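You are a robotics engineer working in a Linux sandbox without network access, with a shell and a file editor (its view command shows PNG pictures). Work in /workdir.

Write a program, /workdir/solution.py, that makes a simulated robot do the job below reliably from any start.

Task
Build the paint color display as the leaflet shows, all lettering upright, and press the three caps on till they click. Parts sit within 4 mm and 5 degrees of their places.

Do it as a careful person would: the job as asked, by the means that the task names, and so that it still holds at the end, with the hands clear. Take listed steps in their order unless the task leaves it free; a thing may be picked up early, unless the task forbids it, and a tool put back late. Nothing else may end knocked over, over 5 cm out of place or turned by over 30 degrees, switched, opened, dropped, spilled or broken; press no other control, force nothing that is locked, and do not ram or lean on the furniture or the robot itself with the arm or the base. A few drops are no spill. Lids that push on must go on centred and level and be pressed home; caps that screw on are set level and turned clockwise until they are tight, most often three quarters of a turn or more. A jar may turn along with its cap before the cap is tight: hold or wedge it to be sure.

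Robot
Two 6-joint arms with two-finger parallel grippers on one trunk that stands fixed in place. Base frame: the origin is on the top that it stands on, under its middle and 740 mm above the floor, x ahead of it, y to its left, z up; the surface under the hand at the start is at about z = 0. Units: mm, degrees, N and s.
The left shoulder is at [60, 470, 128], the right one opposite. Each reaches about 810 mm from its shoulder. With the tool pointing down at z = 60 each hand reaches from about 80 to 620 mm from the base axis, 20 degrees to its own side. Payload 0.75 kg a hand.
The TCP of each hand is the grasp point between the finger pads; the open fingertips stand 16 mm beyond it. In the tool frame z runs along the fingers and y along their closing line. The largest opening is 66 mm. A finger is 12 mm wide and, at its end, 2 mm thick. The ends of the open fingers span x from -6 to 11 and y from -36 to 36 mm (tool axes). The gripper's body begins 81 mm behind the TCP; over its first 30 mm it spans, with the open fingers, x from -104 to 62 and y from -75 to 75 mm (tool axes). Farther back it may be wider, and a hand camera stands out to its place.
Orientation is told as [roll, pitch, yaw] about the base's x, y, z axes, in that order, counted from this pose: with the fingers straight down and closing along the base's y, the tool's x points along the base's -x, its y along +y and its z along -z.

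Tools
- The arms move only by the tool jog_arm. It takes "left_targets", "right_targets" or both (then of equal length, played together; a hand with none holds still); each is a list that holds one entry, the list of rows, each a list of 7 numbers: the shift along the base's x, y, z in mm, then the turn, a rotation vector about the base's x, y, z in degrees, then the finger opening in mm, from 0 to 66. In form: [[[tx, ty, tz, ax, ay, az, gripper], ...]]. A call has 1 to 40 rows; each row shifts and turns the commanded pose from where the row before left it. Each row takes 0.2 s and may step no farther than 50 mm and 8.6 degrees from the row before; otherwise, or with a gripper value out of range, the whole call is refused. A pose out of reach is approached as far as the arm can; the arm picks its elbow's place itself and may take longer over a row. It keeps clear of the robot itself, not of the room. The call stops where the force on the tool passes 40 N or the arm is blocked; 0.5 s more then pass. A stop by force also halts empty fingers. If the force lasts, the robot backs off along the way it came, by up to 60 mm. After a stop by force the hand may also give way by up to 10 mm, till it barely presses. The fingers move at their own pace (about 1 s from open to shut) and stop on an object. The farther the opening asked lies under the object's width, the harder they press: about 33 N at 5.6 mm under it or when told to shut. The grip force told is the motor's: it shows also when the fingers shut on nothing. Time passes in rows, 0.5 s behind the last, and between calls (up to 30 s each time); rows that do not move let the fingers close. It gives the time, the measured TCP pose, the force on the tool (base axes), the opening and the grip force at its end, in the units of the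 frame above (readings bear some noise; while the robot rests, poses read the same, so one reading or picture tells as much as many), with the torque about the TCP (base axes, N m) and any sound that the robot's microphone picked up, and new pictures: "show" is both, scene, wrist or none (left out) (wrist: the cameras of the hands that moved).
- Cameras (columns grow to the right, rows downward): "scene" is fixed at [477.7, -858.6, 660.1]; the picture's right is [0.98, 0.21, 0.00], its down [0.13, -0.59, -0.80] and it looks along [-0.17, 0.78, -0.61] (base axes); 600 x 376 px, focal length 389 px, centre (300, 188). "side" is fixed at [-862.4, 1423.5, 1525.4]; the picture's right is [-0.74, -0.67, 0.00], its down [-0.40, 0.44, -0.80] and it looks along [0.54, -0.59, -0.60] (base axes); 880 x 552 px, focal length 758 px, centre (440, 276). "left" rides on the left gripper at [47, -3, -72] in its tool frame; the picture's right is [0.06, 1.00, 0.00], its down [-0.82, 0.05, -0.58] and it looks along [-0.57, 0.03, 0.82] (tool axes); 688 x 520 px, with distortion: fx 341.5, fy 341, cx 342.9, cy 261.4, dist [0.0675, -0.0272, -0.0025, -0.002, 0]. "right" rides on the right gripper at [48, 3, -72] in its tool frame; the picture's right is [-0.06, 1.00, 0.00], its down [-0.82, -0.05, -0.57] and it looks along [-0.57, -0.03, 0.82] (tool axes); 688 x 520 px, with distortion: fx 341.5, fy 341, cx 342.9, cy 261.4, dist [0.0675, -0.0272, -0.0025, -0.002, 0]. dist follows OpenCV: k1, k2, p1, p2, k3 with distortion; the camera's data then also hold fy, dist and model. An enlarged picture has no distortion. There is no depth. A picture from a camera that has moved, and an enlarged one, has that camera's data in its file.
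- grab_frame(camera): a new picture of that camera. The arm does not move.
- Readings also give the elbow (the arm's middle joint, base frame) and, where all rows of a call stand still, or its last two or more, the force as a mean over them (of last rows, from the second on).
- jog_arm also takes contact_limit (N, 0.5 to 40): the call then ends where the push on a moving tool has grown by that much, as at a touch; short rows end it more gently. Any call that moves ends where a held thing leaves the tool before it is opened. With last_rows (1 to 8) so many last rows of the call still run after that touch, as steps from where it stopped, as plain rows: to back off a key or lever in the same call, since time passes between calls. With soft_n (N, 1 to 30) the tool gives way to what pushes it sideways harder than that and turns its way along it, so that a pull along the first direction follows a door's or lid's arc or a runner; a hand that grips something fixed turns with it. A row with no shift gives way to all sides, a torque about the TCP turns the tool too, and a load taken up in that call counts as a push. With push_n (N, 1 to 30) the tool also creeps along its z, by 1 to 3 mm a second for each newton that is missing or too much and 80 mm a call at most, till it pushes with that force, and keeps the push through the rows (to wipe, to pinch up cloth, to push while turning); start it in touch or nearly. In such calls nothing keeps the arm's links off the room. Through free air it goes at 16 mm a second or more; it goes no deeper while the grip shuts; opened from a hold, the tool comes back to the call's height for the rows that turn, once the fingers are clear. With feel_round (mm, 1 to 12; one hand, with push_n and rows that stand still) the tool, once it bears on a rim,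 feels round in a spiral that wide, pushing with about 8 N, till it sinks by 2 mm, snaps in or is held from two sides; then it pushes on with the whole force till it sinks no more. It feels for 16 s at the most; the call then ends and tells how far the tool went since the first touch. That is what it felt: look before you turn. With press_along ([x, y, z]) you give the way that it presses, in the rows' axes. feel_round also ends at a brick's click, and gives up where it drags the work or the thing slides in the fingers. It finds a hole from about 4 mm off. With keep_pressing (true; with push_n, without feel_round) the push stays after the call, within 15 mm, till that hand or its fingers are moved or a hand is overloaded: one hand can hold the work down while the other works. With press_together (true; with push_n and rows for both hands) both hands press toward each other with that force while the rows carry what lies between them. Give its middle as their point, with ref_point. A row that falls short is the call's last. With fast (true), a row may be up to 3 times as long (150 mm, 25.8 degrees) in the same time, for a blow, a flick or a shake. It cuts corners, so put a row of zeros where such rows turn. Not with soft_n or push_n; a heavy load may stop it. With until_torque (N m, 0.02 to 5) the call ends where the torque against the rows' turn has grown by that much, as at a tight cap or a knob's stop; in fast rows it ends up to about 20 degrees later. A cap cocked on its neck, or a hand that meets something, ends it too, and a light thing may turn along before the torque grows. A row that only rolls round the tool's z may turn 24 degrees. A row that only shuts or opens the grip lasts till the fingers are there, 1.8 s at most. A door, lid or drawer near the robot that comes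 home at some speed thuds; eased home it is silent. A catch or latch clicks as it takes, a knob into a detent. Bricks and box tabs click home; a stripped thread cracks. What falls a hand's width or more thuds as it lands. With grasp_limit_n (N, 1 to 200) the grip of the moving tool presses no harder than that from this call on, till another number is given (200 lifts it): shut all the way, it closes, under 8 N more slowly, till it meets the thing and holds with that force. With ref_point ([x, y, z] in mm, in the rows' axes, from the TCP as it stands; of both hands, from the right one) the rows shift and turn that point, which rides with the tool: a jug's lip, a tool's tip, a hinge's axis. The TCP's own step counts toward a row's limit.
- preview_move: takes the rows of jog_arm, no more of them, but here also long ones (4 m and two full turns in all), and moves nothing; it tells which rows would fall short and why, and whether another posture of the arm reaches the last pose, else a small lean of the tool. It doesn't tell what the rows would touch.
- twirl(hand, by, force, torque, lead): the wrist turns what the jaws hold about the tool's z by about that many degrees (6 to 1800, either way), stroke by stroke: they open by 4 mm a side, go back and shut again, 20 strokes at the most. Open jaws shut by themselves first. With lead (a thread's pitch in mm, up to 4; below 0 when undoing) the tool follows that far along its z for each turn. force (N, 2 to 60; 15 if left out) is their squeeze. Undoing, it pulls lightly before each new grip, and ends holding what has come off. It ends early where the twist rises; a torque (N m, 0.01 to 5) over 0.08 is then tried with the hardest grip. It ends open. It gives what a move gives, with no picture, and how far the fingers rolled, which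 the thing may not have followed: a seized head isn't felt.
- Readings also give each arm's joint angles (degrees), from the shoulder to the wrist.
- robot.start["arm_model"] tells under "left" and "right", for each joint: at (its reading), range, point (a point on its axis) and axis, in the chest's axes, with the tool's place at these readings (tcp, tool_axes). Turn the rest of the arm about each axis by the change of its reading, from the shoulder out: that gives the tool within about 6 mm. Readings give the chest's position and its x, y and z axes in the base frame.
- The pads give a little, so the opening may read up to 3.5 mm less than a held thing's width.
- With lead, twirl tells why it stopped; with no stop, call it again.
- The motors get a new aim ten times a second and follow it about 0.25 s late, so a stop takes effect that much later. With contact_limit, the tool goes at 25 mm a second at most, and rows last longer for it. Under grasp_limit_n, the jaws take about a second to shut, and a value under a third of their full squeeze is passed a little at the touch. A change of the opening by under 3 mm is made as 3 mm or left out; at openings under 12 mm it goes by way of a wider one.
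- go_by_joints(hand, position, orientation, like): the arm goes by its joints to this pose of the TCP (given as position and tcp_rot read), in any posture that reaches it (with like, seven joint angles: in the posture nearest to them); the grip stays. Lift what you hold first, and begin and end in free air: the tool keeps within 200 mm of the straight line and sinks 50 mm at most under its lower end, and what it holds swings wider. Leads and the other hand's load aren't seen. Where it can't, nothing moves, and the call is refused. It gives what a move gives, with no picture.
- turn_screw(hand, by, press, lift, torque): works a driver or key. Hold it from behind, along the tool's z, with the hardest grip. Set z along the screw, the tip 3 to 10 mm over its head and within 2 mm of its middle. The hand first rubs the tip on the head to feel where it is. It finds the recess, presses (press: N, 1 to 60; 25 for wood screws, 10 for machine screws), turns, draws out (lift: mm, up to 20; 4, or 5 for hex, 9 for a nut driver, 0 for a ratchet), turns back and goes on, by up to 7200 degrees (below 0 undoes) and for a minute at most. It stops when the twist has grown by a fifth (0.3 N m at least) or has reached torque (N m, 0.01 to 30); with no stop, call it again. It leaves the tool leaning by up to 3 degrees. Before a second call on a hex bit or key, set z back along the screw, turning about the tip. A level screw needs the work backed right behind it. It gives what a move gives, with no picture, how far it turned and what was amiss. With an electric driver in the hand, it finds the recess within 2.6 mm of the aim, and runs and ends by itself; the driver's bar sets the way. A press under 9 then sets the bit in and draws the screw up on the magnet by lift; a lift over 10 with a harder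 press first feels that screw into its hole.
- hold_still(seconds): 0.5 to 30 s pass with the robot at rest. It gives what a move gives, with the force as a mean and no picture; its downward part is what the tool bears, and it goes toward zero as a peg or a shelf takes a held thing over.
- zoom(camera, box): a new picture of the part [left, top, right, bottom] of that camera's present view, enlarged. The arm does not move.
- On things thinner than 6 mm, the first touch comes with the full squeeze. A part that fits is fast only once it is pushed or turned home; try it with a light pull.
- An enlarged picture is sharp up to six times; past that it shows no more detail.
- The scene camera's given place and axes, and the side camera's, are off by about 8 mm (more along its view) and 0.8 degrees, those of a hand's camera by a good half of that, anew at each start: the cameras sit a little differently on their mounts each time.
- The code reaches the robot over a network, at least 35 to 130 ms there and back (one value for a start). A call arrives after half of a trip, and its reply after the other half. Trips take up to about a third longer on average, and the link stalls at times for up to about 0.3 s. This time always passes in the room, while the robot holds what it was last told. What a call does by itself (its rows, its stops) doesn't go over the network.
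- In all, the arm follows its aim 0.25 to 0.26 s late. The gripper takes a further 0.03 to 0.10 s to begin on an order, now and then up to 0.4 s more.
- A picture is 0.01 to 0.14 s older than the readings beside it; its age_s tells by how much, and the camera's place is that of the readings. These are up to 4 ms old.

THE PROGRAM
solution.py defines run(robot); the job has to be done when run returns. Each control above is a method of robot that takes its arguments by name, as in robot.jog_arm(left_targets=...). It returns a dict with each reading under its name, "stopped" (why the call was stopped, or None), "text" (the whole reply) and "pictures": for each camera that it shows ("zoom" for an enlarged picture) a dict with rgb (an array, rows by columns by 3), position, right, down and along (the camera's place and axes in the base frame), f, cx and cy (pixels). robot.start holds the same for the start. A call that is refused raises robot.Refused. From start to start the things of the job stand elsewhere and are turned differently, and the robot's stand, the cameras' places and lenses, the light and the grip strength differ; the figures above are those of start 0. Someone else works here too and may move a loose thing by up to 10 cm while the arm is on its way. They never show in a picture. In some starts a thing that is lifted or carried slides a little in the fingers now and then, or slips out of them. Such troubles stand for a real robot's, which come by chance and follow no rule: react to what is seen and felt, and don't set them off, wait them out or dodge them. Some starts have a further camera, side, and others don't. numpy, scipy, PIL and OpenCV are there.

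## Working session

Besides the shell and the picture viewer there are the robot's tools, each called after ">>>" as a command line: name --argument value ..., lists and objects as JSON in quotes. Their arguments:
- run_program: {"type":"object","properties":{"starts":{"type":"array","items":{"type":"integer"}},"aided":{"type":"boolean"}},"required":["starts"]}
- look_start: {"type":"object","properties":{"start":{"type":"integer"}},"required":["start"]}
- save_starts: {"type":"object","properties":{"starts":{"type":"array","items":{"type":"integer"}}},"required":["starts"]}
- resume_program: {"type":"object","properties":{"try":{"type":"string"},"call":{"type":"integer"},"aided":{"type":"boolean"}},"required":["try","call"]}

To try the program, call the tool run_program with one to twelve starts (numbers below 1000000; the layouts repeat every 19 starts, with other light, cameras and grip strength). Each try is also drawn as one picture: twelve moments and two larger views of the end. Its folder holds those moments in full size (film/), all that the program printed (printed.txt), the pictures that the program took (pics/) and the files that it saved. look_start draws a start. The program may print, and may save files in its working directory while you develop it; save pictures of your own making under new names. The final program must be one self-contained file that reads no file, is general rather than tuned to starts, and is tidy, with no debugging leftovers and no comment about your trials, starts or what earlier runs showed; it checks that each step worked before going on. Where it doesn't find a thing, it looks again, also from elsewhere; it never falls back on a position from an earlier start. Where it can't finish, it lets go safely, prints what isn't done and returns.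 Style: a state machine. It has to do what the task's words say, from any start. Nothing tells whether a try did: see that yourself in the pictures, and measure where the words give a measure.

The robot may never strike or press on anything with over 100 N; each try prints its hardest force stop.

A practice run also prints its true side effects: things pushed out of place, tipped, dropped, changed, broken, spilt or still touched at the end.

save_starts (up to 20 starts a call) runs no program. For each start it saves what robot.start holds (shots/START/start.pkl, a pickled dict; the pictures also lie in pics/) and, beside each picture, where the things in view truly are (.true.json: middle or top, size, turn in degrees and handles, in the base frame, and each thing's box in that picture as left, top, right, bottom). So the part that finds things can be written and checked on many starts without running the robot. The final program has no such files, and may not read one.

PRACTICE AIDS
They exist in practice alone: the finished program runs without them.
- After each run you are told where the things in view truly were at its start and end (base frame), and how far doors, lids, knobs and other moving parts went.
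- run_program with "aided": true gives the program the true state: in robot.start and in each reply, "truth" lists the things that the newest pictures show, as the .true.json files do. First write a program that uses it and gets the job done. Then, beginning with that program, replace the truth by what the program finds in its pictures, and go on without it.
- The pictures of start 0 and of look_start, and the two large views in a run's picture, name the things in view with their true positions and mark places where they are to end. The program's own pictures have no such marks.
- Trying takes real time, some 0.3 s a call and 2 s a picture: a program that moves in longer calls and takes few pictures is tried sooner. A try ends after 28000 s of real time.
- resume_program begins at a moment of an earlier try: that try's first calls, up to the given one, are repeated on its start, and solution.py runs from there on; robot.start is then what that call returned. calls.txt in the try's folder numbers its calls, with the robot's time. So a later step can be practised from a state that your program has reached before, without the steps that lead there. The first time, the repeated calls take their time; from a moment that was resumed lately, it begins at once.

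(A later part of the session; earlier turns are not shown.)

```bash
cd /workdir; cat src/75_planning*
```

```text
# ---------------------------------------------------------------------------- grips, seats and plans

PAD, FINGERTIP = shift([2.5, 0, 8]), shift([2.5, 0, 16])
SPARE, BACK = 14.0, 70.0    # the opening beyond a part's width, and the length of the approach

Grip = collections.namedtuple("Grip", "tool width cost")    # the tool's pose in the part's frame
Hold = collections.namedtuple("Hold", "cost hand grip skew spare", defaults=[np.eye(4), SPARE])
Plan = collections.namedtuple("Plan", "cost thing first way place second")

# Where room is short, the hand comes askew, off centre or less wide open; the grip puts that right.
SQUEEZES = ([(PAD @ turn(axis * angle * DEG) @ inv(PAD), SPARE) for axis in (X, Z) for angle in (-12, 12)]
            + [(shift(Y * 4), SPARE), (shift(Y * -4), SPARE), (np.eye(4), 7.0)])


@functools.lru_cache(None)
def grips(kind):
    """The ways to hold a kind of part."""
    def family(faces, width, lengthwise, heights, pitches, cost=0.0):
        return [Grip(face @ flip @ shift([x, 0, z]) @ turn(Y * pitch * DEG) @ pose(DOWN) @ inv(PAD), width,
                     cost + (pitch / 60) ** 2 + 0.5 * (x / 40) ** 2 + 0.1 * k)
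                for face in faces for flip in (np.eye(4), HALF_TURN) for x in lengthwise
                for k, z in enumerate(heights) for pitch in pitches]

    upright, flat, upturned = [np.eye(4)], [FLAT, inv(FLAT)], [turn(Y * np.pi)]
    all_round = [turn(Z * yaw * DEG) for yaw in range(0, 180, 20)]
    families = {
        "post": lambda: (family(upright, 22, [0], [POST_TOP - 18, POST_TOP - 45], range(-90, 91, 15))
                         + family([turn(Z * 90 * DEG)], 24, [0], [POST_TOP - 18, POST_TOP - 45],
                                  range(-90, 91, 15), 0.3)),
        "slat": lambda: (family(upright, 10, [-30, -20, -10, 0, 10, 20, 30], [3, 7], range(-60, 61, 12))
                         + family(flat, 32, [-30, -15, 0, 15, 30], [5, 7], range(-30, 31, 15), 1.0)
                         + family(upturned, 10, [-25, 0, 25], [6], (-30, 0, 30), 2.0)),
        "sign": lambda: (family(upright, 8, [-40, -20, 0, 20, 40], [6], range(-45, 46, 15))
                         + family(upright, 8, [50, 55], [7, 10], range(55, 76, 5), -1.0)
                         + family(upright, 8, [-50, -55], [7, 10], range(-75, -54, 5), -1.0)
                         + family(flat, 32, [-40, -20, 0, 20, 40], [5.5, 7], range(-30, 31, 15), 1.0)
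                         + family(upturned, 8, [-35, 0, 35], [6], (-30, 0, 30), 2.0)),
        "rail": lambda: (family(upright, 28, [-60, -40, -20, 0, 20, 40, 60], [4, 6.5], range(-45, 46, 15))
                         + family(flat, 12, [-50, 0, 50], [4], (-30, 0, 30), 2.0)),
        "cap": lambda: (family(all_round, 23, [0], [0, 2], range(-45, 46, 15))
                        + family(all_round, 23, [0], [0], (-90, 90), -1.25)
                        + family(all_round, 23, [0], [0], (-158, -135, -68, 68, 135, 158, 180)))}
    return [grip for grip in families[kind]() if PALM.at(grip.tool).gap(SHAPES[kind].boxes) > 5]


class Seat:
    """A part's place in the plinth's frame.

    `entry` is the height above it at which the part meets its guides, `fence` how much higher
    than that other things stand close by, and `tips` are its points that have to go in.
    """

    def __init__(self, name, kind, place, entry, tips, posts=(), fence=0.0):
        self.name, self.kind, self.place, self.entry, self.posts = name, kind, shift(place), entry, posts
        self.tips, self.fence = np.array(tips, float), fence
        self.play = 4.0 if kind == "sign" else 8.0    # how far the fingers have to open to let go
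        self.aside = -12.0 if kind == "sign" else 0.0    # how far off the row the part is measured
        self.thing = None

    def turns(self):
        return [turn(Z * yaw * DEG) for yaw in range(0, 360, 30 if self.kind == "cap" else 180)]

    def pose(self, belief, plinth):
        """The place on the table, shifted and turned to suit the tops of the posts that guide it."""
        T = self.place
        if self.posts:
            tops = np.array([apply(belief.relative(seat.thing, plinth)[0], Z * POST_TOP) for seat in self.posts])
            span = tops[-1] - tops[0]
            T = pose(rot(Z * np.arctan2(span[1], span[0])), [*tops.mean(0)[:2], T[2, 3]])
        return belief.where(plinth) @ T


def leaflet_steps():
    """The seats in the leaflet's order.  Seen from the sign's side, the left bay is at -x."""
    top = PLINTH_TOP + POST_BODY
    posts = [Seat("post", "post", (k * POST_PITCH, POST_ROW, PLINTH_TOP - POST_FOOT), TENON,
                  [(-9, 0, -88), (9, 0, -88)]) for k in (-1, 0, 1)]
    rows = (("red", "black"), ("orange", "blue"), ("yellow", "green"), ("white", "pink"))
    slats = [Seat(colour, "slat", ((bay - 0.5) * POST_PITCH, POST_ROW, PLINTH_TOP + 16 + 32 * row),
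                  POST_BODY - 32 * row, [(-44, 0, -16), (44, 0, -16)], posts[bay:bay + 2], PIN)
             for row, colours in enumerate(rows) for bay, colour in enumerate(colours)]
    rail = Seat("rail", "rail", (0, POST_ROW, top + 6), PIN, [(-100, 0, -6), (100, 0, -6)], posts)
    caps = [Seat("cap", "cap", (post.place[0, 3], POST_ROW, top + 23.5), PIN - 12, [(0, 0, -11.5)], [post])
            for post in posts]
    sign = Seat("sign", "sign", (0, SLOT_ROW, PLINTH_TOP - SLOT_DEPTH + 16), SLOT_DEPTH, [(-60, 0, -16), (60, 0, -16)])
    return posts + slats + [rail] + caps + [sign]


class Planner:
    """Chooses hand and grip for a part, and a way from hand to hand where one grip will not do."""

    def __init__(self, belief, plinth, thing, more=(), without=(), failed=()):
        self.belief, self.plinth, self.thing, self.failed = belief, plinth, thing, failed
        self.spaces = {hand: Space(belief, hand, [thing, *without], other_arm=False, more=more) for hand in HANDS}

    @staticmethod
    def _alike(hold, other):
        far, turned = apart(hold.grip.tool, other.grip.tool)
        return hold.hand == other.hand and far < 15 and turned < 20 * DEG

    def _sorted(self, holds):
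        """The possible holds, best first; those like one that has failed count as worse."""
        holds = [hold._replace(cost=hold.cost + sum(self._alike(hold, other) for other in self.failed))
                 for hold in holds if hold.cost < np.inf]
        return sorted(holds, key=lambda hold: hold.cost)

    def _standing(self, hold, T):
        """The cost of picking up or setting down the part at the pose T."""
        space, tool, opening = self.spaces[hold.hand], T @ hold.grip.tool @ hold.skew, hold.grip.width + hold.spare
        cost = space.cost(tool, opening) if tool[2, 2] < 0.1 else np.inf
        for other in (tool @ shift(Z * -BACK / 2), tool @ shift(Z * -BACK), shift(Z * 40) @ tool):
            cost = cost if cost == np.inf else max(cost, space.cost(other, opening))
        return 0.6 * cost

    def picks(self):
        """The holds with which the part can be taken, best first; its present one if it is held."""
        thing = self.thing
        if thing.parent in HANDS:
            return [Hold(0.0, thing.parent, Grip(inv(thing.local), self.belief.opening[thing.parent] + 1.5, 0.0))]
        T = self.belief.where(thing)

        def rated(holds):
            return self._sorted(hold._replace(cost=hold.cost + self._standing(hold, T)) for hold in holds)

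        plain = [Hold(0.3 * grip.cost, hand, grip) for hand in HANDS for grip in grips(thing.kind)]
        holds = rated(plain)
        if (not holds or holds[0].cost > 1.8) and thing.parent is None:
            holds += rated(Hold(hold.cost + 1.0, hold.hand, hold.grip, *squeeze)
                           for hold in plain for squeeze in SQUEEZES)
        return sorted(holds, key=lambda hold: hold.cost)

    def placing(self, seat, hand, grip):
        """The cost of seating the part with a hold, its best turn there, and the height to let go at."""
        best, space, T = (np.inf, None, None), self.spaces[hand], seat.pose(self.belief, self.plinth)
        for spin in seat.turns():
            tool = T @ spin @ grip.tool
            cost = max(strain(inverse(hand, shift(Z * height) @ tool))
                       for height in (seat.entry, seat.entry + seat.fence + 15))
            heights = np.linspace(seat.entry - 20, 0, int(seat.entry // 8)) if seat.kind == "slat" else [0.0]
            for height in heights if cost < best[0] else []:
                here = space.cost(shift(Z * height) @ tool, grip.width + seat.play - 2)
                if here == np.inf:
                    break
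                total = cost + 0.5 * here + height / 50 + 0.7 * grip.cost
                best = min(best, (total, spin, height), key=lambda entry: entry[0])
        return best

    def _placings(self, seat):
        return self._sorted(Hold(self.placing(seat, hand, grip)[0], hand, grip)
                            for hand in HANDS for grip in grips(seat.kind))

    def touching(self, spot, steps):
        """The best hand and pose, if any, for the shut fingertips to come down on a spot and go on by some steps."""
        best = (np.inf, None, None)
        for hand, yaw, pitch in itertools.product(HANDS, range(0, 360, 15), (0, 15, 30, 45)):
            tool = pose(rot(Z * yaw * DEG) @ rot(Y * pitch * DEG) @ DOWN, spot) @ inv(FINGERTIP)
            cost = max(self.spaces[hand].cost(shift(step) @ tool, 0.0) for step in (25 * Z, 0 * Z, *steps))
            best = min(best, (cost + pitch / 40, hand, tool), key=lambda entry: entry[0])
        return best[1:]

    def shoves(self):
        """Ways to push the part to where there is room round it, best first: where the fingertips start, their step."""
        T, solids = self.belief.where(self.thing), self._obstacles()
        boxes, tip = self.thing.shape.boxes.at(T), Boxes.of((-1, 1) * 3)

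        def worth(step):
            gaps = np.array([boxes.at(shift(step * share)).gap(solids, 45) for share in np.linspace(0, 1, 9)])
            astray = np.maximum(abs(T[:2, 3] + step[:2] - [300, 0]) - [240, 520], 0).sum()
            return gaps[-1] + 10 * min(gaps.min() - min(gaps[0], 0), 0) - 0.08 * np.linalg.norm(step) - astray

        ways = [rot(Z * angle * DEG) @ X for angle in range(0, 360, 15) if boxes.gap(solids) > -7]
        steps = [max((way * far for far in (30, 50, 75, 110, 150)), key=worth) for way in ways]
        for step in sorted(steps, key=worth, reverse=True)[:12]:
            run_ups = (unit(step) * far for far in itertools.count(12, 3))
            run_up = next(run_up for run_up in run_ups if tip.at(shift(T[:3, 3] - run_up)).gap(boxes) > 10)
            yield T[:3, 3] - run_up + 2 * Z, step + 12 * unit(step)

    def _obstacles(self):
        """All that stands on the table."""
        solids = self.spaces["left"].solids
        return Boxes(*(field[solids.centre[:, 2] > 0] for field in (solids.centre, solids.axes, solids.half)))

    def _rest(self, grip):
        """The way in which the part comes to rest when it is put down with a grip."""
        size, along = self.thing.shape.size, grip.tool[:3, 2]
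        if self.thing.kind == "cap" and along[2] > -0.6:
            return shift(Z * size[0] / 2) @ turn(Y * 90 * DEG) @ turn(Z * -np.arctan2(along[1], along[0]))
        return (shift(Z * size[2] / 2) if abs(grip.tool[2, 1]) < 0.7 else
                shift(Z * size[1] / 2) @ (FLAT if grip.tool[1, 2] < 0 else inv(FLAT)))

    def _spots(self, rest):
        """Poses at which the part could rest on the table with room round it."""
        rng, solids, shape, spots = np.random.default_rng(0), self._obstacles(), self.thing.shape, []
        for x, y, yaw in rng.uniform([70, -380, 0], [540, 380, 2 * np.pi], (900, 3)):
            T = pose(rot(Z * yaw), [x, y, 0]) @ rest
            if shape.boxes.at(T).gap(solids) > 22:
                spots.append(T)
        return spots

    @staticmethod
    def _airy_places():
        rng = np.random.default_rng(0)
        return [pose(rot(Z * rng.uniform(0, 2 * np.pi)) @ rot(rng.normal(0, [0.7, 0.5, 0])),
                     rng.uniform([150, -130, 150], [450, 130, 330])) for _ in range(500)]

    def _ranked(self, firsts, seconds, places, suits):
        """Pairs of holds with a place, in the order of their costs as far as the postures tell them."""
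        tables = [np.array([[hold.cost + 0.6 * strain(inverse(hold.hand, T @ hold.grip.tool)) for T in places]
                            for hold in holds]).reshape(len(holds), len(places)) for holds in (firsts, seconds)]
        barred = np.array([[0 if suits(a, b) else np.inf for b in seconds] for a in firsts])
        costs = tables[0][:, None] + tables[1][None] + barred.reshape(len(firsts), len(seconds), 1)
        for index in np.argsort(costs, None)[:20000]:
            i, j, k = np.unravel_index(index, costs.shape)
            if costs[i, j, k] < np.inf:
                yield costs[i, j, k], i, j, k

    def _best(self, way, firsts, seconds, places, suits, cost_of):
        best, looked = Plan(np.inf, self.thing, None, way, None, None), 0
        for bound, i, j, k in self._ranked(firsts, seconds, places, suits):
            looked += best.cost < np.inf
            if bound > best.cost or looked > 300:
                break
            cost = firsts[i].cost + seconds[j].cost + cost_of(i, j, k)
            if cost < best.cost:
                best = Plan(cost, self.thing, firsts[i], way, places[k], seconds[j])
        return best

    def by_table(self, firsts, seconds):
        """The best way to set the part down so that it can be taken with one of the second holds."""
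        rest = self._rest(firsts[0].grip)
        spots = self._spots(rest)
        seconds = self._varied([hold for hold in seconds if PALM.at(rest @ hold.grip.tool).gap(TABLE) > 5], 12)
        down = functools.lru_cache(None)(lambda i, k: self._standing(Hold(*firsts[i][:3]), spots[k]))
        up = functools.lru_cache(None)(lambda j, k: self._standing(seconds[j], spots[k]))
        return self._best("table", firsts, seconds, spots, lambda a, b: True, lambda i, j, k: down(i, k) + up(j, k))

    @staticmethod
    def _share(first, second):
        """Whether two hands can hold a part at once."""
        return first.hand != second.hand and all(
            gripper_boxes(first.grip.width + SPARE).at(first.grip.tool @ shift(Z * -a)).gap(
                gripper_boxes(second.grip.width + SPARE).at(second.grip.tool @ shift(Z * -b))) > 7
            for a, b in ((0, 0), (0, 30), (30, 0)))

    def by_air(self, firsts, seconds):
        """The best way to pass the part from hand to hand."""
        places, seconds = self._airy_places(), self._varied(seconds, 12)

        @functools.lru_cache(None)
        def held(second, index, k):
            hand, grip = (seconds if second else firsts)[index][1:3]
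            tool = places[k] @ grip.tool
            costs = [self.spaces[hand].cost(tool @ shift(Z * -back), OPEN) for back in (0, BACK)]
            return 0.6 * max(costs), self.belief.joints_for(hand, tool)

        def cost_of(i, j, k):
            (first, qa), (second, qb) = held(False, i, k), held(True, j, k)
            if first + second == np.inf:
                return np.inf
            arms = [self.belief.arm_boxes(hold.hand, q, hold.grip.width)
                    for hold, q in ((firsts[i], qa), (seconds[j], qb))]
            return first + second if arms[0].gap(arms[1]) > 7 else np.inf

        return self._best("air", firsts, seconds, places, self._share, cost_of)

    def _varied(self, holds, count):
        """The best holds of each hand; near twins only as far as there are too few others."""
        chosen = []
        for twins, hold in itertools.product((False, True), holds):
            same = [other for other in chosen if other.hand == hold.hand]
            if len(same) < count and not any(hold is other if twins else self._alike(hold, other) for other in same):
                chosen.append(hold)
        return chosen

    def aside(self, picks):
        """The best plan that puts the part down where it is in nobody's way."""
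        if not picks:
            return Plan(np.inf, self.thing, None, "table", None, None)
        return self.by_table(self._varied(picks, 12), [Hold(0.0, hand, grip) for hand in HANDS
                                                       for grip in grips(self.thing.kind) if grip.cost in (0.0, 1.0)])

    def plan(self, seat):
        """The best plan that brings the part to its seat."""
        picks = self.picks()
        best = Plan(np.inf, self.thing, None, "seat", None, None)
        for hold in picks:
            if hold.cost < best.cost:
                cost = hold.cost + self.placing(seat, hold.hand, hold.grip)[0]
                best = min(best, best._replace(cost=cost, first=hold), key=lambda plan: plan.cost)
        if best.cost > 3.0 and picks:
            firsts, seconds = self._varied(picks, 24), self._placings(seat)
            detours = [(self.by_air, 2.5)] + ([] if seat.kind == "post" else [(self.by_table, 1.5)])
            for search, extra in detours:
                plan = search(firsts, seconds)
                best = min(best, plan._replace(cost=plan.cost + extra), key=lambda plan: plan.cost)
        return best
```

```bash
cd /workdir; cat src/85_handling* src/87_fitting*
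```

```text
# ---------------------------------------------------------------------------- handling the parts

class Worker(Scout):
    """Picks, passes and sets down parts; raises a Setback where that does not work."""

    def examine(self, hand, thing):
        """Measures a loose or held part with a hand's camera; says whether it was made out."""
        belief, eyes = self.belief, self.eyes
        if thing.parent in HANDS:
            seen = eyes.review(eyes.wide(hand), thing)
        else:
            scan, unseen = eyes.study(hand)
            seen = thing not in unseen and eyes.review(scan, thing)
        if thing.tumbled:
            belief.loosen(thing, spread(2.5, 4))
        elif thing.kind in LETTERED and thing.parent is None:
            belief.loosen(thing, in_own_axes(spread([4, 4, 0.7], [1.5, 1.5, 2.5]), thing.local))
        scan = eyes.close(hand, apply(belief.where(thing), thing.shape.skin[0]), 15)
        seen = scan and eyes.track(scan, thing) or seen
        if seen and scan:
            eyes.read_upright(scan, thing)
        if seen and thing.parent is None:
            eyes.settle(thing)
        return seen and thing not in eyes.unread

    def _stand_off(self, hand, thing, tool):
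        """Goes to where the hand's camera sees a part from behind the pose for taking it."""
        belief, space = self.belief, Space(self.belief, hand, other_arm=thing.parent in HANDS)
        points = apply(inv(tool) @ belief.where(thing), thing.shape.skin[0])
        backs = [tool @ shift([share * np.clip(points[:, 0].max() - 32, 0, 95), 0, -BACK]) for share in (1, 0.5, 0)]
        back = next((T for T in backs if space.cost(T, 38.0) < 3), backs[-1])
        self.make_room(hand, [tool, back])
        q = belief.joints_for(hand, back)
        roomy = (opening for opening in (OPEN, 50.0) if q is not None and space.clearance(q, opening) > 10)
        self.go_with(hand, back, next(roomy, 38.0))

    def _locate(self, hand, thing):
        """Looks at a part from other sides, and gives it up for lost if it does not show."""
        used = [self.belief.where(self.belief.camera[hand])[:3, 3]]
        for _ in range(2):
            if self.watch_thing(hand, thing, used) and self.examine(hand, thing):
                return
        holder = thing.parent
        if holder not in (None, self.plinth, *HANDS) and holder in self.eyes.study(hand)[1]:
            for lost in self.belief.things:
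                lost.known &= holder not in (lost, lost.parent)
        elif holder not in HANDS:
            self.belief.lose(thing)
        raise Setback(f"the {thing.name} is not where it was")

    def take(self, thing, hold):
        """Grips a part that rests somewhere or is in the other hand, unless it has moved too far."""
        belief, arms, hand, grip = self.belief, self.arms, hold.hand, hold.grip
        planned, giver, opening = belief.where(thing) @ grip.tool @ hold.skew, thing.parent, grip.width + hold.spare

        def moved():
            far, turned = apart(planned, belief.where(thing) @ grip.tool @ hold.skew)
            return far > 14 or turned > 12 * DEG

        if giver in HANDS:
            belief.loosen(thing, in_own_axes(spread([1.5, 0.1, 1.5], [0.2, 2.5, 0.2]), thing.local))
        self._stand_off(hand, thing, planned)
        if not self.examine(hand, thing):
            self._locate(hand, thing)
            if not moved():
                self._stand_off(hand, thing, planned)
                self.examine(hand, thing)
        if moved():
            return
        tool, pad = belief.where(thing) @ grip.tool @ hold.skew, PAD[None, :3, 3]
        arms.set_grip(hand, opening)
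        corners = [belief.tool(hand), tool @ shift(Z * -55), tool @ shift(Z * -24), shift(Z * 4) @ tool]
        legs = [arms.line(hand, *corners[k:k + 2], pace) for k, pace in enumerate((14, 9, 5))]
        if hold.spare < SPARE or not np.allclose(hold.skew, np.eye(4)):
            arms.follow(hand, legs[0] + legs[1])
            arms.align(hand, corners[2], pad, 0.8)
            arms.slide(hand, corners[3], 3)
        else:
            arms.follow(hand, sum(legs, []))
        short = (inv(belief.tool(hand)) @ corners[3])[:3, 3]
        if short[2] > 7 or np.linalg.norm(short) > 13:
            raise Setback(f"the {hand} hand met something on its way to the {thing.name}")
        arms.align(hand, tool, pad, 1.2, tries=3)
        arms.swing(hand, pad, (tool @ PAD)[2, 3])
        miss = untwist(inv(belief.tool(hand) @ inv(hold.skew)) @ belief.where(thing) @ grip.tool)
        width = arms.set_grip(hand, 0.0)
        if not grip.width - 4.5 < width < grip.width + 2:
            arms.set_grip(hand, opening)
            raise Setback(f"the fingers missed the {thing.name}")
        local = twist(miss * [1, 0, 1, 0, 1, 0]) @ inv(grip.tool)    # the fingers centre and square it
        belief.put(thing, hand, local, in_own_axes(spread([1.0, 0.15, 1.0], [0.4, 2.0, 0.4]), local))
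        thing.width = width
        if giver in HANDS:
            arms.set_grip(giver, belief.opening[giver] + SPARE)
            arms.slide(giver, belief.tool(giver) @ shift(Z * -50), 8, free=False)
        else:
            self.lift(hand, 38.0)

    def note_losses(self):
        """Gives up for lost what has slipped out of the fingers."""
        for thing in self.parts:
            if thing.parent in HANDS and self.belief.opening[thing.parent] < thing.width - 3:
                print(f"the {thing.name} has slipped out")
                self.belief.lose(thing)

    def back_off(self):
        """Gets both hands free of whatever they are touching or close to."""
        for hand in HANDS:
            if self.held(hand):
                self.lift(hand)
            elif Space(self.belief, hand).clearance(self.belief.joints[hand], self.belief.opening[hand]) < 8:
                self.withdraw(hand)

    def release(self, hand, least):
        """Opens the fingers by at least so many mm, and wider where there is room for them."""
        belief, space = self.belief, Space(self.belief, hand, [self.held(hand)])
        openings = np.minimum(belief.opening[hand] + 1.5 + np.linspace(28, least, 5), OPEN)
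        rooms = [min(finger_boxes(opening).at(belief.tool(hand)).gap(space.solids), 12) for opening in openings]
        self.arms.relax(hand)
        self.arms.set_grip(hand, next(opening for opening, room in zip(openings, rooms) if room > rooms[-1] - 0.7))

    def set_down(self, thing, spot):
        belief, arms, hand = self.belief, self.arms, thing.parent
        tool, pad = spot @ inv(thing.local), PAD[None, :3, 3]
        self.make_room(hand, [tool])
        self.go(hand, shift(Z * 35) @ tool)
        arms.slide(hand, shift(Z * 5) @ tool, 6)
        arms.align(hand, tool, pad, 3.0, tries=2)
        arms.swing(hand, pad, (tool @ PAD)[2, 3] - 3)
        rested = shift((belief.where(thing) - spot)[:3, 3] * [1, 1, 0]) @ spot
        self.release(hand, SPARE)
        belief.put(thing, None, rested, in_own_axes(spread([2.5, 2.5, 0.3], [0.2, 0.2, 2.5]), rested))
        self.withdraw(hand)

    def touch(self, thing, spot, steps):
        """Sets the shut fingertips down on a spot, with room for some steps; gives the hand, or None if none can."""
        arms, tip = self.arms, FINGERTIP[None, :3, 3]
        hand, tool = Planner(self.belief, self.plinth, thing).touching(spot, steps)
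        if hand:
            self.make_room(hand, [tool])
            self.go_with(hand, shift(Z * 25) @ tool, 0.0)
            arms.slide(hand, shift(Z * 9) @ tool, 5)
            arms.align(hand, tool, tip, 0.8, 8)
            arms.swing(hand, tip, spot[2] - 2)
        return hand

    def shove(self, thing):
        """Pushes a part out of a corner, with the shut fingertips against its side."""
        belief, before = self.belief, self.belief.where(thing)
        self._locate("left" if before[1, 3] > 0 else "right", thing)
        if apart(before, belief.where(thing))[0] > 12:
            return
        for spot, step in Planner(belief, self.plinth, thing).shoves():
            hand = self.touch(thing, spot, [step / 3, step * 2 / 3, step])
            if hand:
                belief.lose(thing)
                thing.local = shift(step) @ thing.local
                self.arms.slide(hand, shift(step) @ belief.tool(hand), 4, free=False)
                return self.withdraw(hand)
        raise Setback(f"no way to move the {thing.name}")

    def track_display(self, scan):
        """Tracks plinth, posts and rail; says whether any of them was seen."""
        frame = [self.plinth] + [seat.thing for seat in self.seats if seat.thing and seat.kind in ("post", "rail")]
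        return any([self.eyes.track(scan, thing) for thing in frame])

    def unsettle(self, shove, lean):
        """Allows for the plinth having been shoved by some mm and the posts tipped by some degrees."""
        self.belief.loosen(self.plinth, spread([shove, shove, 0], [0, 0, 0.4 * shove]))
        foot = adjoint(shift(Z * POST_FOOT))
        for seat in self.seats:
            if seat.thing and seat.kind == "post":
                self.belief.loosen(seat.thing, foot @ spread(0, lean) @ foot.T)

    def find_display(self):
        """Measures the display anew, after something may have struck it."""
        self.unsettle(6.0, 1.2)
        points = apply(self.belief.where(self.plinth), [(x, 0, z) for x in (-135, 135) for z in (-17, 170)])
        for camera in [*self.fixed_cameras, *HANDS]:
            scan = self.eyes.close(camera, points, 30)
            if scan:
                self.track_display(scan)
# ---------------------------------------------------------------------------- fitting a part into its seat

class Fitting:
    """The steps that take a held part into its seat and make sure that it is home."""

    def __init__(self, worker, thing, seat):
        self.worker, self.belief, self.arms, self.eyes = worker, worker.belief, worker.arms, worker.eyes
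        self.thing, self.seat, self.plinth, self.hand = thing, seat, worker.plinth, thing.parent
        planner = Planner(self.belief, self.plinth, thing)
        _, self.spin, self.release = planner.placing(seat, self.hand, planner.picks()[0].grip)
        self.arms.heard, self.left = "", False

    @property
    def clicked(self):
        return self.seat.kind == "cap" and "snap" in self.arms.heard

    @property
    def home(self):
        far, turned = np.linalg.norm(self.offset().reshape(2, 3), axis=1)
        return self.clicked if self.seat.kind == "cap" else far < 3 and turned < 4 * DEG

    @property
    def _tips(self):
        """The part's tips in the tool's frame."""
        return apply(self.thing.local, self.seat.tips)

    @property
    def _mouths(self):
        """Where the tips meet their guides."""
        return apply(shift(Z * self.seat.entry) @ self.seat.pose(self.belief, self.plinth) @ self.spin, self.seat.tips)

    @property
    def _gaps(self):
        return apply(self.belief.tool(self.hand), self._tips) - self._mouths

    @property
    def _depth(self):
        return -self._gaps[:, 2].mean()

    def _tool_at(self, height):
        """The tool's pose with the part upright at a height above its seat."""
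        return shift(Z * height) @ self.seat.pose(self.belief, self.plinth) @ self.spin @ inv(self.thing.local)

    def _raised(self, above):
        """The tool's pose from which a swing brings the tips down to the mouths from that far above."""
        q = self.belief.joints_for(self.hand, self._tool_at(self.seat.entry))
        if q is None:
            raise Setback(f"the place for the {self.seat.name} is out of reach")
        return self.belief.tool(self.hand, self.arms.swung(self.hand, self._tips, self._mouths[0, 2] + above, q))

    def _swing(self, above):
        self.arms.swing(self.hand, self._tips, self._mouths[0, 2] + above)

    def _doubt(self):
        """The covariance of the tips against their guides, along the table's axes."""
        R, total = self.belief.where(self.thing)[:3, :3], np.zeros((3, 3))
        guides = [post.thing for post in self.seat.posts] or [self.plinth]
        for tip, guide in zip(self.seat.tips, (guides[0], guides[-1])):
            J = R @ adjoint(shift(-tip))[:3]
            total += J @ self.belief.doubt(self.thing, guide) @ J.T / len(self.seat.tips)
        return total

    def _sight(self, camera):
        """Measures the held part and the display in enlarged views; says whether both were seen."""
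        T, seen = self.belief.where(self.thing), False
        cuts = [np.vstack([apply(T, self.thing.shape.skin[0]), self._mouths])]
        if self.seat.kind == "post" and camera in HANDS:
            cuts.append(np.vstack([apply(T, self.seat.tips), self._mouths]))
        for points in cuts:
            scan = self.eyes.close(camera, points, 28)
            if scan:
                seen |= all([self.worker.track_display(scan), self.eyes.review(scan, self.thing)])
        return seen

    def _measure(self, shunned):
        """Looks from several sides till the part is well known against its guides."""
        watcher, used = OTHER[self.hand], []
        seen = int(self._sight(self.worker.fixed_cameras[0]))
        for attempt in range(4):
            sizes, ways = np.linalg.eigh(self._doubt() * np.outer([1, 1, 0.5], [1, 1, 0.5]))
            if attempt >= 2 and seen >= 2 and sizes[-1] < 0.7 ** 2:
                break
            points = np.vstack([apply(self.belief.where(self.thing), [*self.seat.tips, (0, 0, 0)]), self._mouths])
            if self.worker.watch(watcher, points, np.outer(ways[:, -1], ways[:, -1]), used, [shunned]):
                if self._sight(watcher):
                    seen += 1
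                else:
                    self.eyes.study(watcher)
        if not seen:
            raise Setback(f"the {self.seat.name} is not seen over its place")

    def hover(self):
        """Brings the part over its seat and measures it there."""
        thing, seat, gripped = self.thing, self.seat, self.thing.local
        poses = [shift(self.belief.where(self.plinth)[:3, 1] * seat.aside) @ self._raised(seat.fence + 15),
                 self._tool_at(self.release)]
        self.worker.make_room(self.hand, poses)
        self.worker.go(self.hand, poses[0])
        self.belief.loosen(thing, in_own_axes(spread([1.0, 0.05, 1.0], [0.1, 2.0, 0.1]), thing.local))
        self._measure(self.worker.reach_boxes(self.hand, poses))
        far, turned = untwist(gripped @ inv(thing.local)).reshape(2, 3)
        say('in hand', far, turned / DEG)
        if np.linalg.norm(far) > 5 or np.linalg.norm(turned) > 6 * DEG:
            raise Setback(f"the {seat.name} has slid in the fingers")
        if apart(self.belief.tool(self.hand), self._raised(seat.fence + 15))[0] > 25:
            raise Setback(f"the place for the {seat.name} has moved")

    def enter(self):
        """Lines the part up and swings its tips into their guides."""
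        arms, hand, seat = self.arms, self.hand, self.seat
        if apart(self.belief.tool(hand), self._raised(seat.fence + 12))[0] > 8:
            arms.slide(hand, self._raised(seat.fence + 13), 4)
        miss = arms.align(hand, self._tool_at(seat.entry + seat.fence / 3), self._tips, 0.7, 11 + seat.fence * 2 / 3)
        if miss < 1.8:
            if seat.fence:
                self._swing(10)
            self._sight(OTHER[hand])
            miss = arms.align(hand, self._tool_at(seat.entry), self._tips, 0.45, 10)
        say('aligned', round(miss, 2), 'h', round(-self._depth, 1), 'sd', np.sqrt(np.diag(self._doubt())))
        if miss > 1.5:
            raise Setback(f"the {seat.name} does not come into line")
        for depth in (7, 13):
            self._swing(-depth)
            self._sight(OTHER[hand])
            say('seen: depth', round(self._depth, 1), self._gaps.ravel())
            if np.linalg.norm(self._gaps[:, :2], axis=1).max() > (4.5 if seat.kind == "cap" else 2.8):
                break
            if self._depth > 4:
                return
        raise Setback(f"the {seat.name} did not enter")

    def lower(self):
        """Takes the part down its guides and lets go."""
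        belief, arms, hand, seat = self.belief, self.arms, self.hand, self.seat
        way = (self.release or -4) - seat.entry + self._depth
        arms.slide(hand, shift(Z * way) @ belief.tool(hand), 3, free=False)
        say('down: height', round(seat.entry - self._depth, 1), 'release', self.release)
        if seat.kind == "cap":
            self._snap()
        elif not self.release and self._depth < seat.entry - 2.5:
            arms.push(hand, 8)
        if self._depth < 5:
            raise Setback(f"the {seat.name} does not go down")
        self.worker.release(hand, seat.play)
        self.leave()
        self.worker.withdraw(hand)

    def leave(self):
        """Takes it that the part has left the fingers for its seat."""
        T = inv(self.belief.where(self.plinth)) @ self.seat.pose(self.belief, self.plinth) @ self.spin
        self.belief.put(self.thing, self.plinth, T, spread([0.5, 0.5, 0.5], [0.7, 0.7, 1.0]))
        self.worker.unsettle(1.0, 0.3)
        self.left = True

    def _snap(self):
        """Presses down, harder each time, till a cap is heard to click."""
        for force in (10, 16, 22, 28):
            if not self.clicked:
                self.arms.push(self.hand, force)

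    def _place(self):
        """The seat's pose in the plinth's frame, turned the way that the part is."""
        T = inv(self.belief.where(self.plinth)) @ self.seat.pose(self.belief, self.plinth)
        return min((T @ spin for spin in self.seat.turns()), key=lambda place: apart(place, self.thing.local)[1])

    def offset(self):
        """The shift and turn of the part from its seat."""
        return untwist(inv(self._place()) @ self.thing.local)

    def behold(self):
        """Looks for the part in its guides, at any height; says whether it is there.

        For a cap that has clicked it is enough that the rail under it is seen in its place.
        """
        belief, thing, used, coloured = self.belief, self.thing, [], 0
        rail = next(seat.thing for seat in self.worker.seats if seat.kind == "rail")
        for attempt, hand in enumerate([OTHER[self.hand]] * 3 + [self.hand]):
            if attempt and not self.worker.watch_thing(hand, thing, used):
                continue
            scan = self.eyes.close(hand, apply(belief.where(thing), thing.shape.skin[0]), 35)
            if scan and (self.worker.track_display(scan) or attempt):
                places = [shift(Z * height) @ self._place() for height in np.arange(0, self.seat.entry + 5, 5)]
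                if self.clicked and self.eyes.track(scan, rail) or self.eyes.find_among(scan, thing, places):
                    return True
                filled, shown = scan.fill(thing, belief.where(self.plinth) @ places[0])
                coloured += filled > 0.85 and shown > 0.5
        return coloured >= 2

    def press(self):
        """Presses the part home with the shut fingertips, on its higher end."""
        belief, arms, offset, size = self.belief, self.arms, self.offset(), self.thing.shape.size
        along = -np.sign(offset[4]) * min(size[0] / 2 - 22, 60) * (abs(offset[4]) > DEG and self.seat.kind != "cap")
        hand = self.worker.touch(self.thing, apply(belief.where(self.thing), [along, 0, size[2] / 2]), [-8 * Z])
        if not hand:
            raise Setback(f"no way to press the {self.seat.name}")
        self.hand = hand
        if self.seat.kind == "cap":
            self._snap()
        else:
            arms.slide(hand, shift(Z * -10) @ belief.tool(hand), 2, free=False)
        self.worker.unsettle(1.0, 0.3)
        self.worker.withdraw(hand)
```

```bash
cd /workdir; ls runs/049_start494012 runs/049_start494012/film; ls runs/049_start494012/pics | wc -l; cut -c1-170 runs/049_start494012/calls.txt | tail -150 | head -80; cat src/80_skills*
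```

```text
runs/049_start494012:
calls.txt
film
film.png
pics
printed.txt
solution.py

runs/049_start494012/film:
00_0s.png
01_50s.png
02_89s.png
03_150s.png
04_245s.png
05_410s.png
06_578s.png
07_820s.png
08_1012s.png
09_1171s.png
10_1314s.png
11_1439s.png
480
539 1102.2 s jog_arm
540 1104.1 s jog_arm
541 1105.3 s jog_arm
542 1116.4 s jog_arm
543 1117.7 s jog_arm
544 1117.8 s grab_frame
545 1119.3 s zoom
546 1121.5 s jog_arm
547 1122.8 s jog_arm
548 1122.9 s grab_frame
549 1124.4 s zoom
550 1127.5 s jog_arm
551 1128.7 s jog_arm
552 1128.9 s grab_frame
553 1129.7 s zoom
554 1135.2 s jog_arm
555 1136.5 s jog_arm
556 1136.6 s grab_frame
557 1143.1 s jog_arm
558 1144.3 s jog_arm
559 1144.5 s grab_frame
560 1145.8 s zoom
561 1152.2 s jog_arm
562 1153.4 s jog_arm
563 1153.5 s grab_frame
564 1162.6 s jog_arm
565 1163.8 s jog_arm
566 1169.9 s jog_arm
567 1171.2 s jog_arm
568 1171.3 s grab_frame
569 1172.0 s grab_frame
570 1174.2 s zoom
571 1175.2 s zoom
572 1177.2 s jog_arm
573 1178.4 s jog_arm
574 1180.3 s jog_arm
575 1181.5 s jog_arm
576 1191.8 s jog_arm
577 1193.0 s jog_arm
578 1193.1 s grab_frame
579 1194.3 s zoom
580 1199.2 s jog_arm
581 1200.4 s jog_arm
582 1200.5 s grab_frame
583 1202.2 s zoom
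584 1203.2 s zoom
585 1205.5 s jog_arm
586 1206.7 s jog_arm
587 1206.9 s grab_frame
588 1212.2 s jog_arm
589 1213.5 s jog_arm
590 1213.6 s grab_frame
591 1220.1 s jog_arm
592 1221.3 s jog_arm
593 1221.4 s grab_frame
594 1222.8 s zoom
595 1228.5 s jog_arm
596 1229.7 s jog_arm
597 1229.8 s grab_frame
598 1239.1 s jog_arm
599 1240.3 s jog_arm
600 1246.4 s jog_arm
601 1247.7 s jog_arm
602 1247.8 s grab_frame
603 1248.5 s grab_frame
604 1250.0 s zoom
605 1251.0 s zoom
606 1253.0 s jog_arm
607 1254.2 s jog_arm
608 1256.1 s jog_arm
609 1257.3 s jog_arm
610 1268.5 s jog_arm
611 1269.8 s jog_arm
612 1269.9 s grab_frame
613 1271.4 s zoom
614 1273.8 s jog_arm
615 1275.0 s jog_arm
616 1275.1 s grab_frame
617 1276.6 s zoom
618 1279.7 s jog_arm
# ---------------------------------------------------------------------------- getting about and looking

SURVEY = [(220, 60, 300, 10, 0), (330, 130, 290, 8, 0), (120, 170, 300, 12, -80), (130, 290, 310, 22, 0),
          (280, 300, 300, 15, 0), (260, 500, 300, 17, 20), (430, 470, 280, 14, 0), (430, 280, 270, 5, 0)]
PARK = {hand: pose(DOWN, [250, 430 * SIDE[hand], 300]) for hand in HANDS}


class Scout:
    """Moves the arms through free space and brings their cameras to bear."""

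    def __init__(self, robot):
        self.belief = belief = Belief(robot.start)
        self.plinth, _, holder, _ = (belief.add(name, name) for name in ("plinth", "tray", "holder", "leaflet"))
        self.seats = leaflet_steps()
        self.parts = [belief.add(seat.name, seat.kind)
                      for seat in sorted(self.seats, key=lambda seat: -SHAPES[seat.kind].size.max())]
        for k, post in enumerate(part for part in self.parts if part.kind == "post"):
            belief.put(post, holder, shift([(k - 1) * HOLDER_PITCH, HOLDER_ROW, 93 - HOLDER_TOP]),
                       spread([0.7, 0.7, 0.3], [0.5, 0.5, 1.0]))
            post.known = False
        self.arms, self.eyes = Arms(robot, belief), Eyes(robot, belief)
        self.fixed_cameras = [camera for camera in belief.camera if camera not in HANDS]
        self.rng = np.random.default_rng(0)

    def held(self, hand):
        return next((thing for thing in self.parts if thing.parent == hand), None)

    def go(self, hand, T):
        """Takes a clear way to a pose of the tool."""
        belief, goal, opening = self.belief, self.belief.joints_for(hand, T), self.belief.opening[hand]
        if joint_room(goal) < -3 * DEG:
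            raise Setback(f"the {hand} arm cannot reach that far")
        if abs(goal - belief.joints[hand]).max() < 0.5 * DEG:
            return
        try:
            corners = Space(belief, hand).route(goal, opening, thorough=False)
        except Setback:
            if T is not PARK[hand] and not self.held(OTHER[hand]):
                self.go(OTHER[hand], PARK[OTHER[hand]])
            corners = Space(belief, hand).route(goal, opening)
        tight = min(Space(belief, hand).clearance(q, opening) for q in (belief.joints[hand], goal)) < 8
        self.arms.anchor(hand)
        self.arms.sweep(hand, corners, 20 if tight else 30 if self.held(hand) else 45)
        self.arms.relax(hand)

    def go_with(self, hand, T, opening):
        """Goes to a pose with an empty hand and sets its opening, at whichever end is the safe one."""
        if opening < self.belief.opening[hand] - 1.5:
            self.arms.set_grip(hand, opening)
        self.go(hand, T)
        if opening > self.belief.opening[hand] + 1.5:
            self.arms.set_grip(hand, opening)

    def park(self):
        for hand in sorted(HANDS, key=lambda hand: -self.belief.tool(hand)[1, 3] * SIDE[hand]):
            self.go(hand, PARK[hand])

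    def reach_boxes(self, hand, poses):
        joints = [self.belief.joints_for(hand, T) for T in poses]
        return Boxes.join(self.belief.arm_boxes(hand, q, OPEN) for q in joints if q is not None)

    def make_room(self, hand, poses):
        """Parks the idle arm if it is close to where the other one is going to work."""
        other = OTHER[hand]
        if not self.held(other) and self.reach_boxes(hand, poses).gap(self.belief.arm_boxes(other), 60) < 60:
            self.go(other, PARK[other])

    def withdraw(self, hand):
        """Backs an empty hand away from what is near it, by the way that leaves most room."""
        belief, tool = self.belief, self.belief.tool(hand)
        space, best = Space(belief, hand), (-np.inf, None)
        for way in (-tool[:3, 2], Z, unit(Z - tool[:3, 2])):
            least = np.inf
            for far in (8, 16, 25, 35, 45, 55, 65, 75):
                q = belief.joints_for(hand, shift(way * far) @ tool)
                if joint_room(q) < -3 * DEG:
                    break
                room = space.clearance(q, belief.opening[hand])
                least = min(least, room)
                if far >= 25:
                    best = max(best, (least + 0.3 * min(room, 20) - 0.02 * far, way * far), key=lambda entry: entry[0])
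        if best[1] is not None:
            self.arms.slide(hand, shift(best[1]) @ tool, 8, free=False)

    def lift(self, hand, least=0.0):
        """Raises a held part until it is free of its guides."""
        tool, space = self.belief.tool(hand), Space(self.belief, hand)
        goals = [shift(Z * height) @ tool for height in np.arange(least, 170, 10)]
        goal = next((T for T in goals if space.load.at(T).gap(space.solids) > 6), goals[0])
        if apart(tool, goal)[0] > 1:
            self.arms.slide(hand, goal, 5, free=False)

    def survey(self, again=False):
        """Looks over the table with all cameras; a second time from other poses, till all is found."""
        belief = self.belief
        self.park()
        for camera in self.fixed_cameras if again else []:
            self.eyes.study(camera)
        for hand in ("right", "left"):
            for place in SURVEY:
                x, y, z, pitch, yaw = self.rng.normal(place, np.array([30, 30, 10, 6, 25]) * again)
                T = pose(rot(Z * yaw * SIDE[hand] * DEG) @ rot(Y * pitch * DEG) @ DOWN, [x, y * SIDE[hand], z])
                if (self.eyes.missing() or not again) and Space(belief, hand).cost(T, OPEN) < np.inf:
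                    self.go_with(hand, T, OPEN)
                    self.eyes.study(hand, calibrating=True)
            self.go(hand, PARK[hand])
        for camera in [] if again else self.fixed_cameras:
            self.eyes.study(camera, calibrating=True)

    def search_round(self, thing):
        """Looks at the table round the place where a thing was last known to be."""
        points, used = np.array([[*self.belief.where(thing)[:2, 3], 25]]), []
        for hand in sorted(HANDS, key=lambda hand: -points[0, 1] * SIDE[hand]) * 2:
            if thing in self.eyes.missing() and self.watch(hand, points, np.diag([1, 1, 0]), used):
                self.eyes.study(hand)

    def _viewpoints(self, hand, points, shunned, used, more):
        """Poses from which a hand's camera sees the points anew, and across the shunned directions."""
        belief, target, options = self.belief, points.mean(0), []
        things, robot = belief.thing_boxes(), Boxes.join([belief.arm_boxes(OTHER[hand]), MAST])
        for azimuth, elevation, far in itertools.product(np.arange(0, 360, 20) * DEG, np.array([12, 28, 45, 62]) * DEG,
                                                         (200, 270, 360, 470)):
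            ray = -rot(Z * azimuth) @ rot(Y * -elevation) @ X
            eye, level = target - far * ray, unit(np.cross(Z, ray))
            shown = 1 - (things.hide(eye, points, 16) | robot.hide(eye, points, 3)).mean()
            worth = shown ** 2 * (1.1 - ray @ shunned @ ray) * 450 / (far + 250)
            worth *= np.prod([0.5 for place in used if ray @ unit(target - place) > 0.9])
            for slant, roll in itertools.product((12 * DEG, 27 * DEG), np.arange(0, 360, 60) * DEG):
                R = rot(ray * roll) @ np.c_[np.cross(level, ray), level, ray] @ rot(Y * slant)
                T = pose(R, eye - R @ belief.mount[hand][:3, 3])
                q = inverse(hand, T)
                if joint_room(q) > 4 * DEG:
                    options.append((worth - 0.03 * (strain(q) + abs(q - belief.joints[hand]).max()), T))
        space = Space(belief, hand, more=more)
        for _, T in sorted(options, key=lambda option: -option[0])[:600]:
            q = belief.joints_for(hand, T)
            if joint_room(q) > 0 and space.clearance(q, OPEN) > 22:
                yield T

    def watch(self, hand, points, shunned, used, more=()):
        """Brings a hand's camera to bear on some points and notes its place; says whether it could."""
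        belief = self.belief
        for T in itertools.islice(self._viewpoints(hand, points, shunned, used, more), 0, 12, 3):
            try:
                Space(belief, hand).route(belief.joints_for(hand, T), belief.opening[hand], thorough=False)
            except Setback:
                continue
            self.go_with(hand, T, OPEN)
            used.append(belief.where(belief.camera[hand])[:3, 3])
            return True
        return False

    def watch_thing(self, hand, thing, used):
        """Brings a hand's camera to bear on a thing's broad side."""
        T = self.belief.where(thing)
        shunned = T[:3, :3] @ np.diag([0, 0, 1] if thing.kind == "post" else [1, 0, 0.6]) @ T[:3, :3].T
        return self.watch(hand, apply(T, thing.shape.skin[0][:12]), shunned * (thing.kind != "cap"), used)
```

```bash
cd /workdir; ls runs/049_start532014/film; cut -c1-130 runs/049_start532014/calls.txt | head -120
```

```text
00_0s.png
01_22s.png
02_47s.png
03_72s.png
04_96s.png
05_126s.png
06_164s.png
07_207s.png
08_249s.png
09_307s.png
10_373s.png
11_420s.png
1 0.9 s go_by_joints
2 4.1 s jog_arm
3 5.2 s jog_arm
4 6.0 s go_by_joints
5 10.8 s jog_arm
6 11.9 s jog_arm
7 16.3 s jog_arm
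8 17.4 s jog_arm
9 17.5 s grab_frame
10 18.4 s zoom
11 19.0 s zoom
12 21.8 s jog_arm
13 22.9 s jog_arm
14 22.9 s grab_frame
15 23.9 s zoom
16 28.4 s jog_arm
17 29.6 s jog_arm
18 29.6 s grab_frame
19 30.7 s zoom
20 35.4 s jog_arm
21 36.5 s jog_arm
22 36.6 s grab_frame
23 37.5 s zoom
24 40.2 s jog_arm
25 41.4 s jog_arm
26 41.4 s grab_frame
27 45.5 s jog_arm
28 46.6 s jog_arm
29 46.6 s grab_frame
30 47.5 s zoom
31 50.6 s jog_arm
32 51.8 s jog_arm
33 51.8 s grab_frame
34 52.4 s zoom
35 55.4 s jog_arm
36 56.6 s jog_arm
37 56.6 s grab_frame
38 60.4 s jog_arm
39 61.6 s jog_arm
40 66.0 s jog_arm
41 67.1 s jog_arm
42 67.2 s grab_frame
43 68.0 s zoom
44 68.5 s zoom
45 71.0 s jog_arm
46 72.1 s jog_arm
47 72.2 s grab_frame
48 72.9 s zoom
49 73.1 s zoom
50 77.8 s jog_arm
51 78.9 s jog_arm
52 79.0 s grab_frame
53 84.6 s jog_arm
54 85.8 s jog_arm
55 85.8 s grab_frame
56 86.5 s zoom
57 86.8 s zoom
58 87.1 s zoom
59 87.6 s zoom
60 90.3 s jog_arm
61 91.5 s jog_arm
62 91.5 s grab_frame
63 92.5 s zoom
64 92.8 s zoom
65 96.0 s jog_arm
66 97.1 s jog_arm
67 97.2 s grab_frame
68 97.6 s zoom
69 97.8 s zoom
70 100.7 s jog_arm
71 101.9 s jog_arm
72 101.9 s grab_frame
73 102.5 s zoom
74 105.5 s jog_arm
75 106.6 s jog_arm
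76 106.7 s grab_frame
77 110.5 s jog_arm
78 111.7 s jog_arm
79 111.7 s grab_frame
80 113.5 s grab_frame
81 115.7 s zoom
82 126.2 s jog_arm
83 127.3 s jog_arm
84 127.4 s grab_frame
85 128.6 s zoom
86 135.4 s jog_arm
87 136.6 s jog_arm
88 136.6 s grab_frame
89 138.1 s zoom
90 149.8 s jog_arm
91 154.1 s jog_arm
92 155.3 s jog_arm
93 155.3 s grab_frame
94 155.9 s zoom
95 156.0 s grab_frame
96 158.3 s jog_arm
97 159.5 s jog_arm
98 163.3 s jog_arm
99 164.4 s jog_arm
100 164.5 s grab_frame
101 165.9 s grab_frame
102 172.8 s jog_arm
103 173.9 s jog_arm
104 174.0 s grab_frame
105 175.5 s zoom
106 182.3 s jog_arm
107 183.5 s jog_arm
108 183.5 s grab_frame
109 184.8 s zoom
110 196.3 s jog_arm
111 200.6 s jog_arm
112 201.8 s jog_arm
113 201.8 s grab_frame
114 202.3 s zoom
115 202.5 s grab_frame
116 206.8 s jog_arm
117 207.9 s jog_arm
118 207.9 s grab_frame
119 209.5 s zoom
120 209.6 s grab_frame
```

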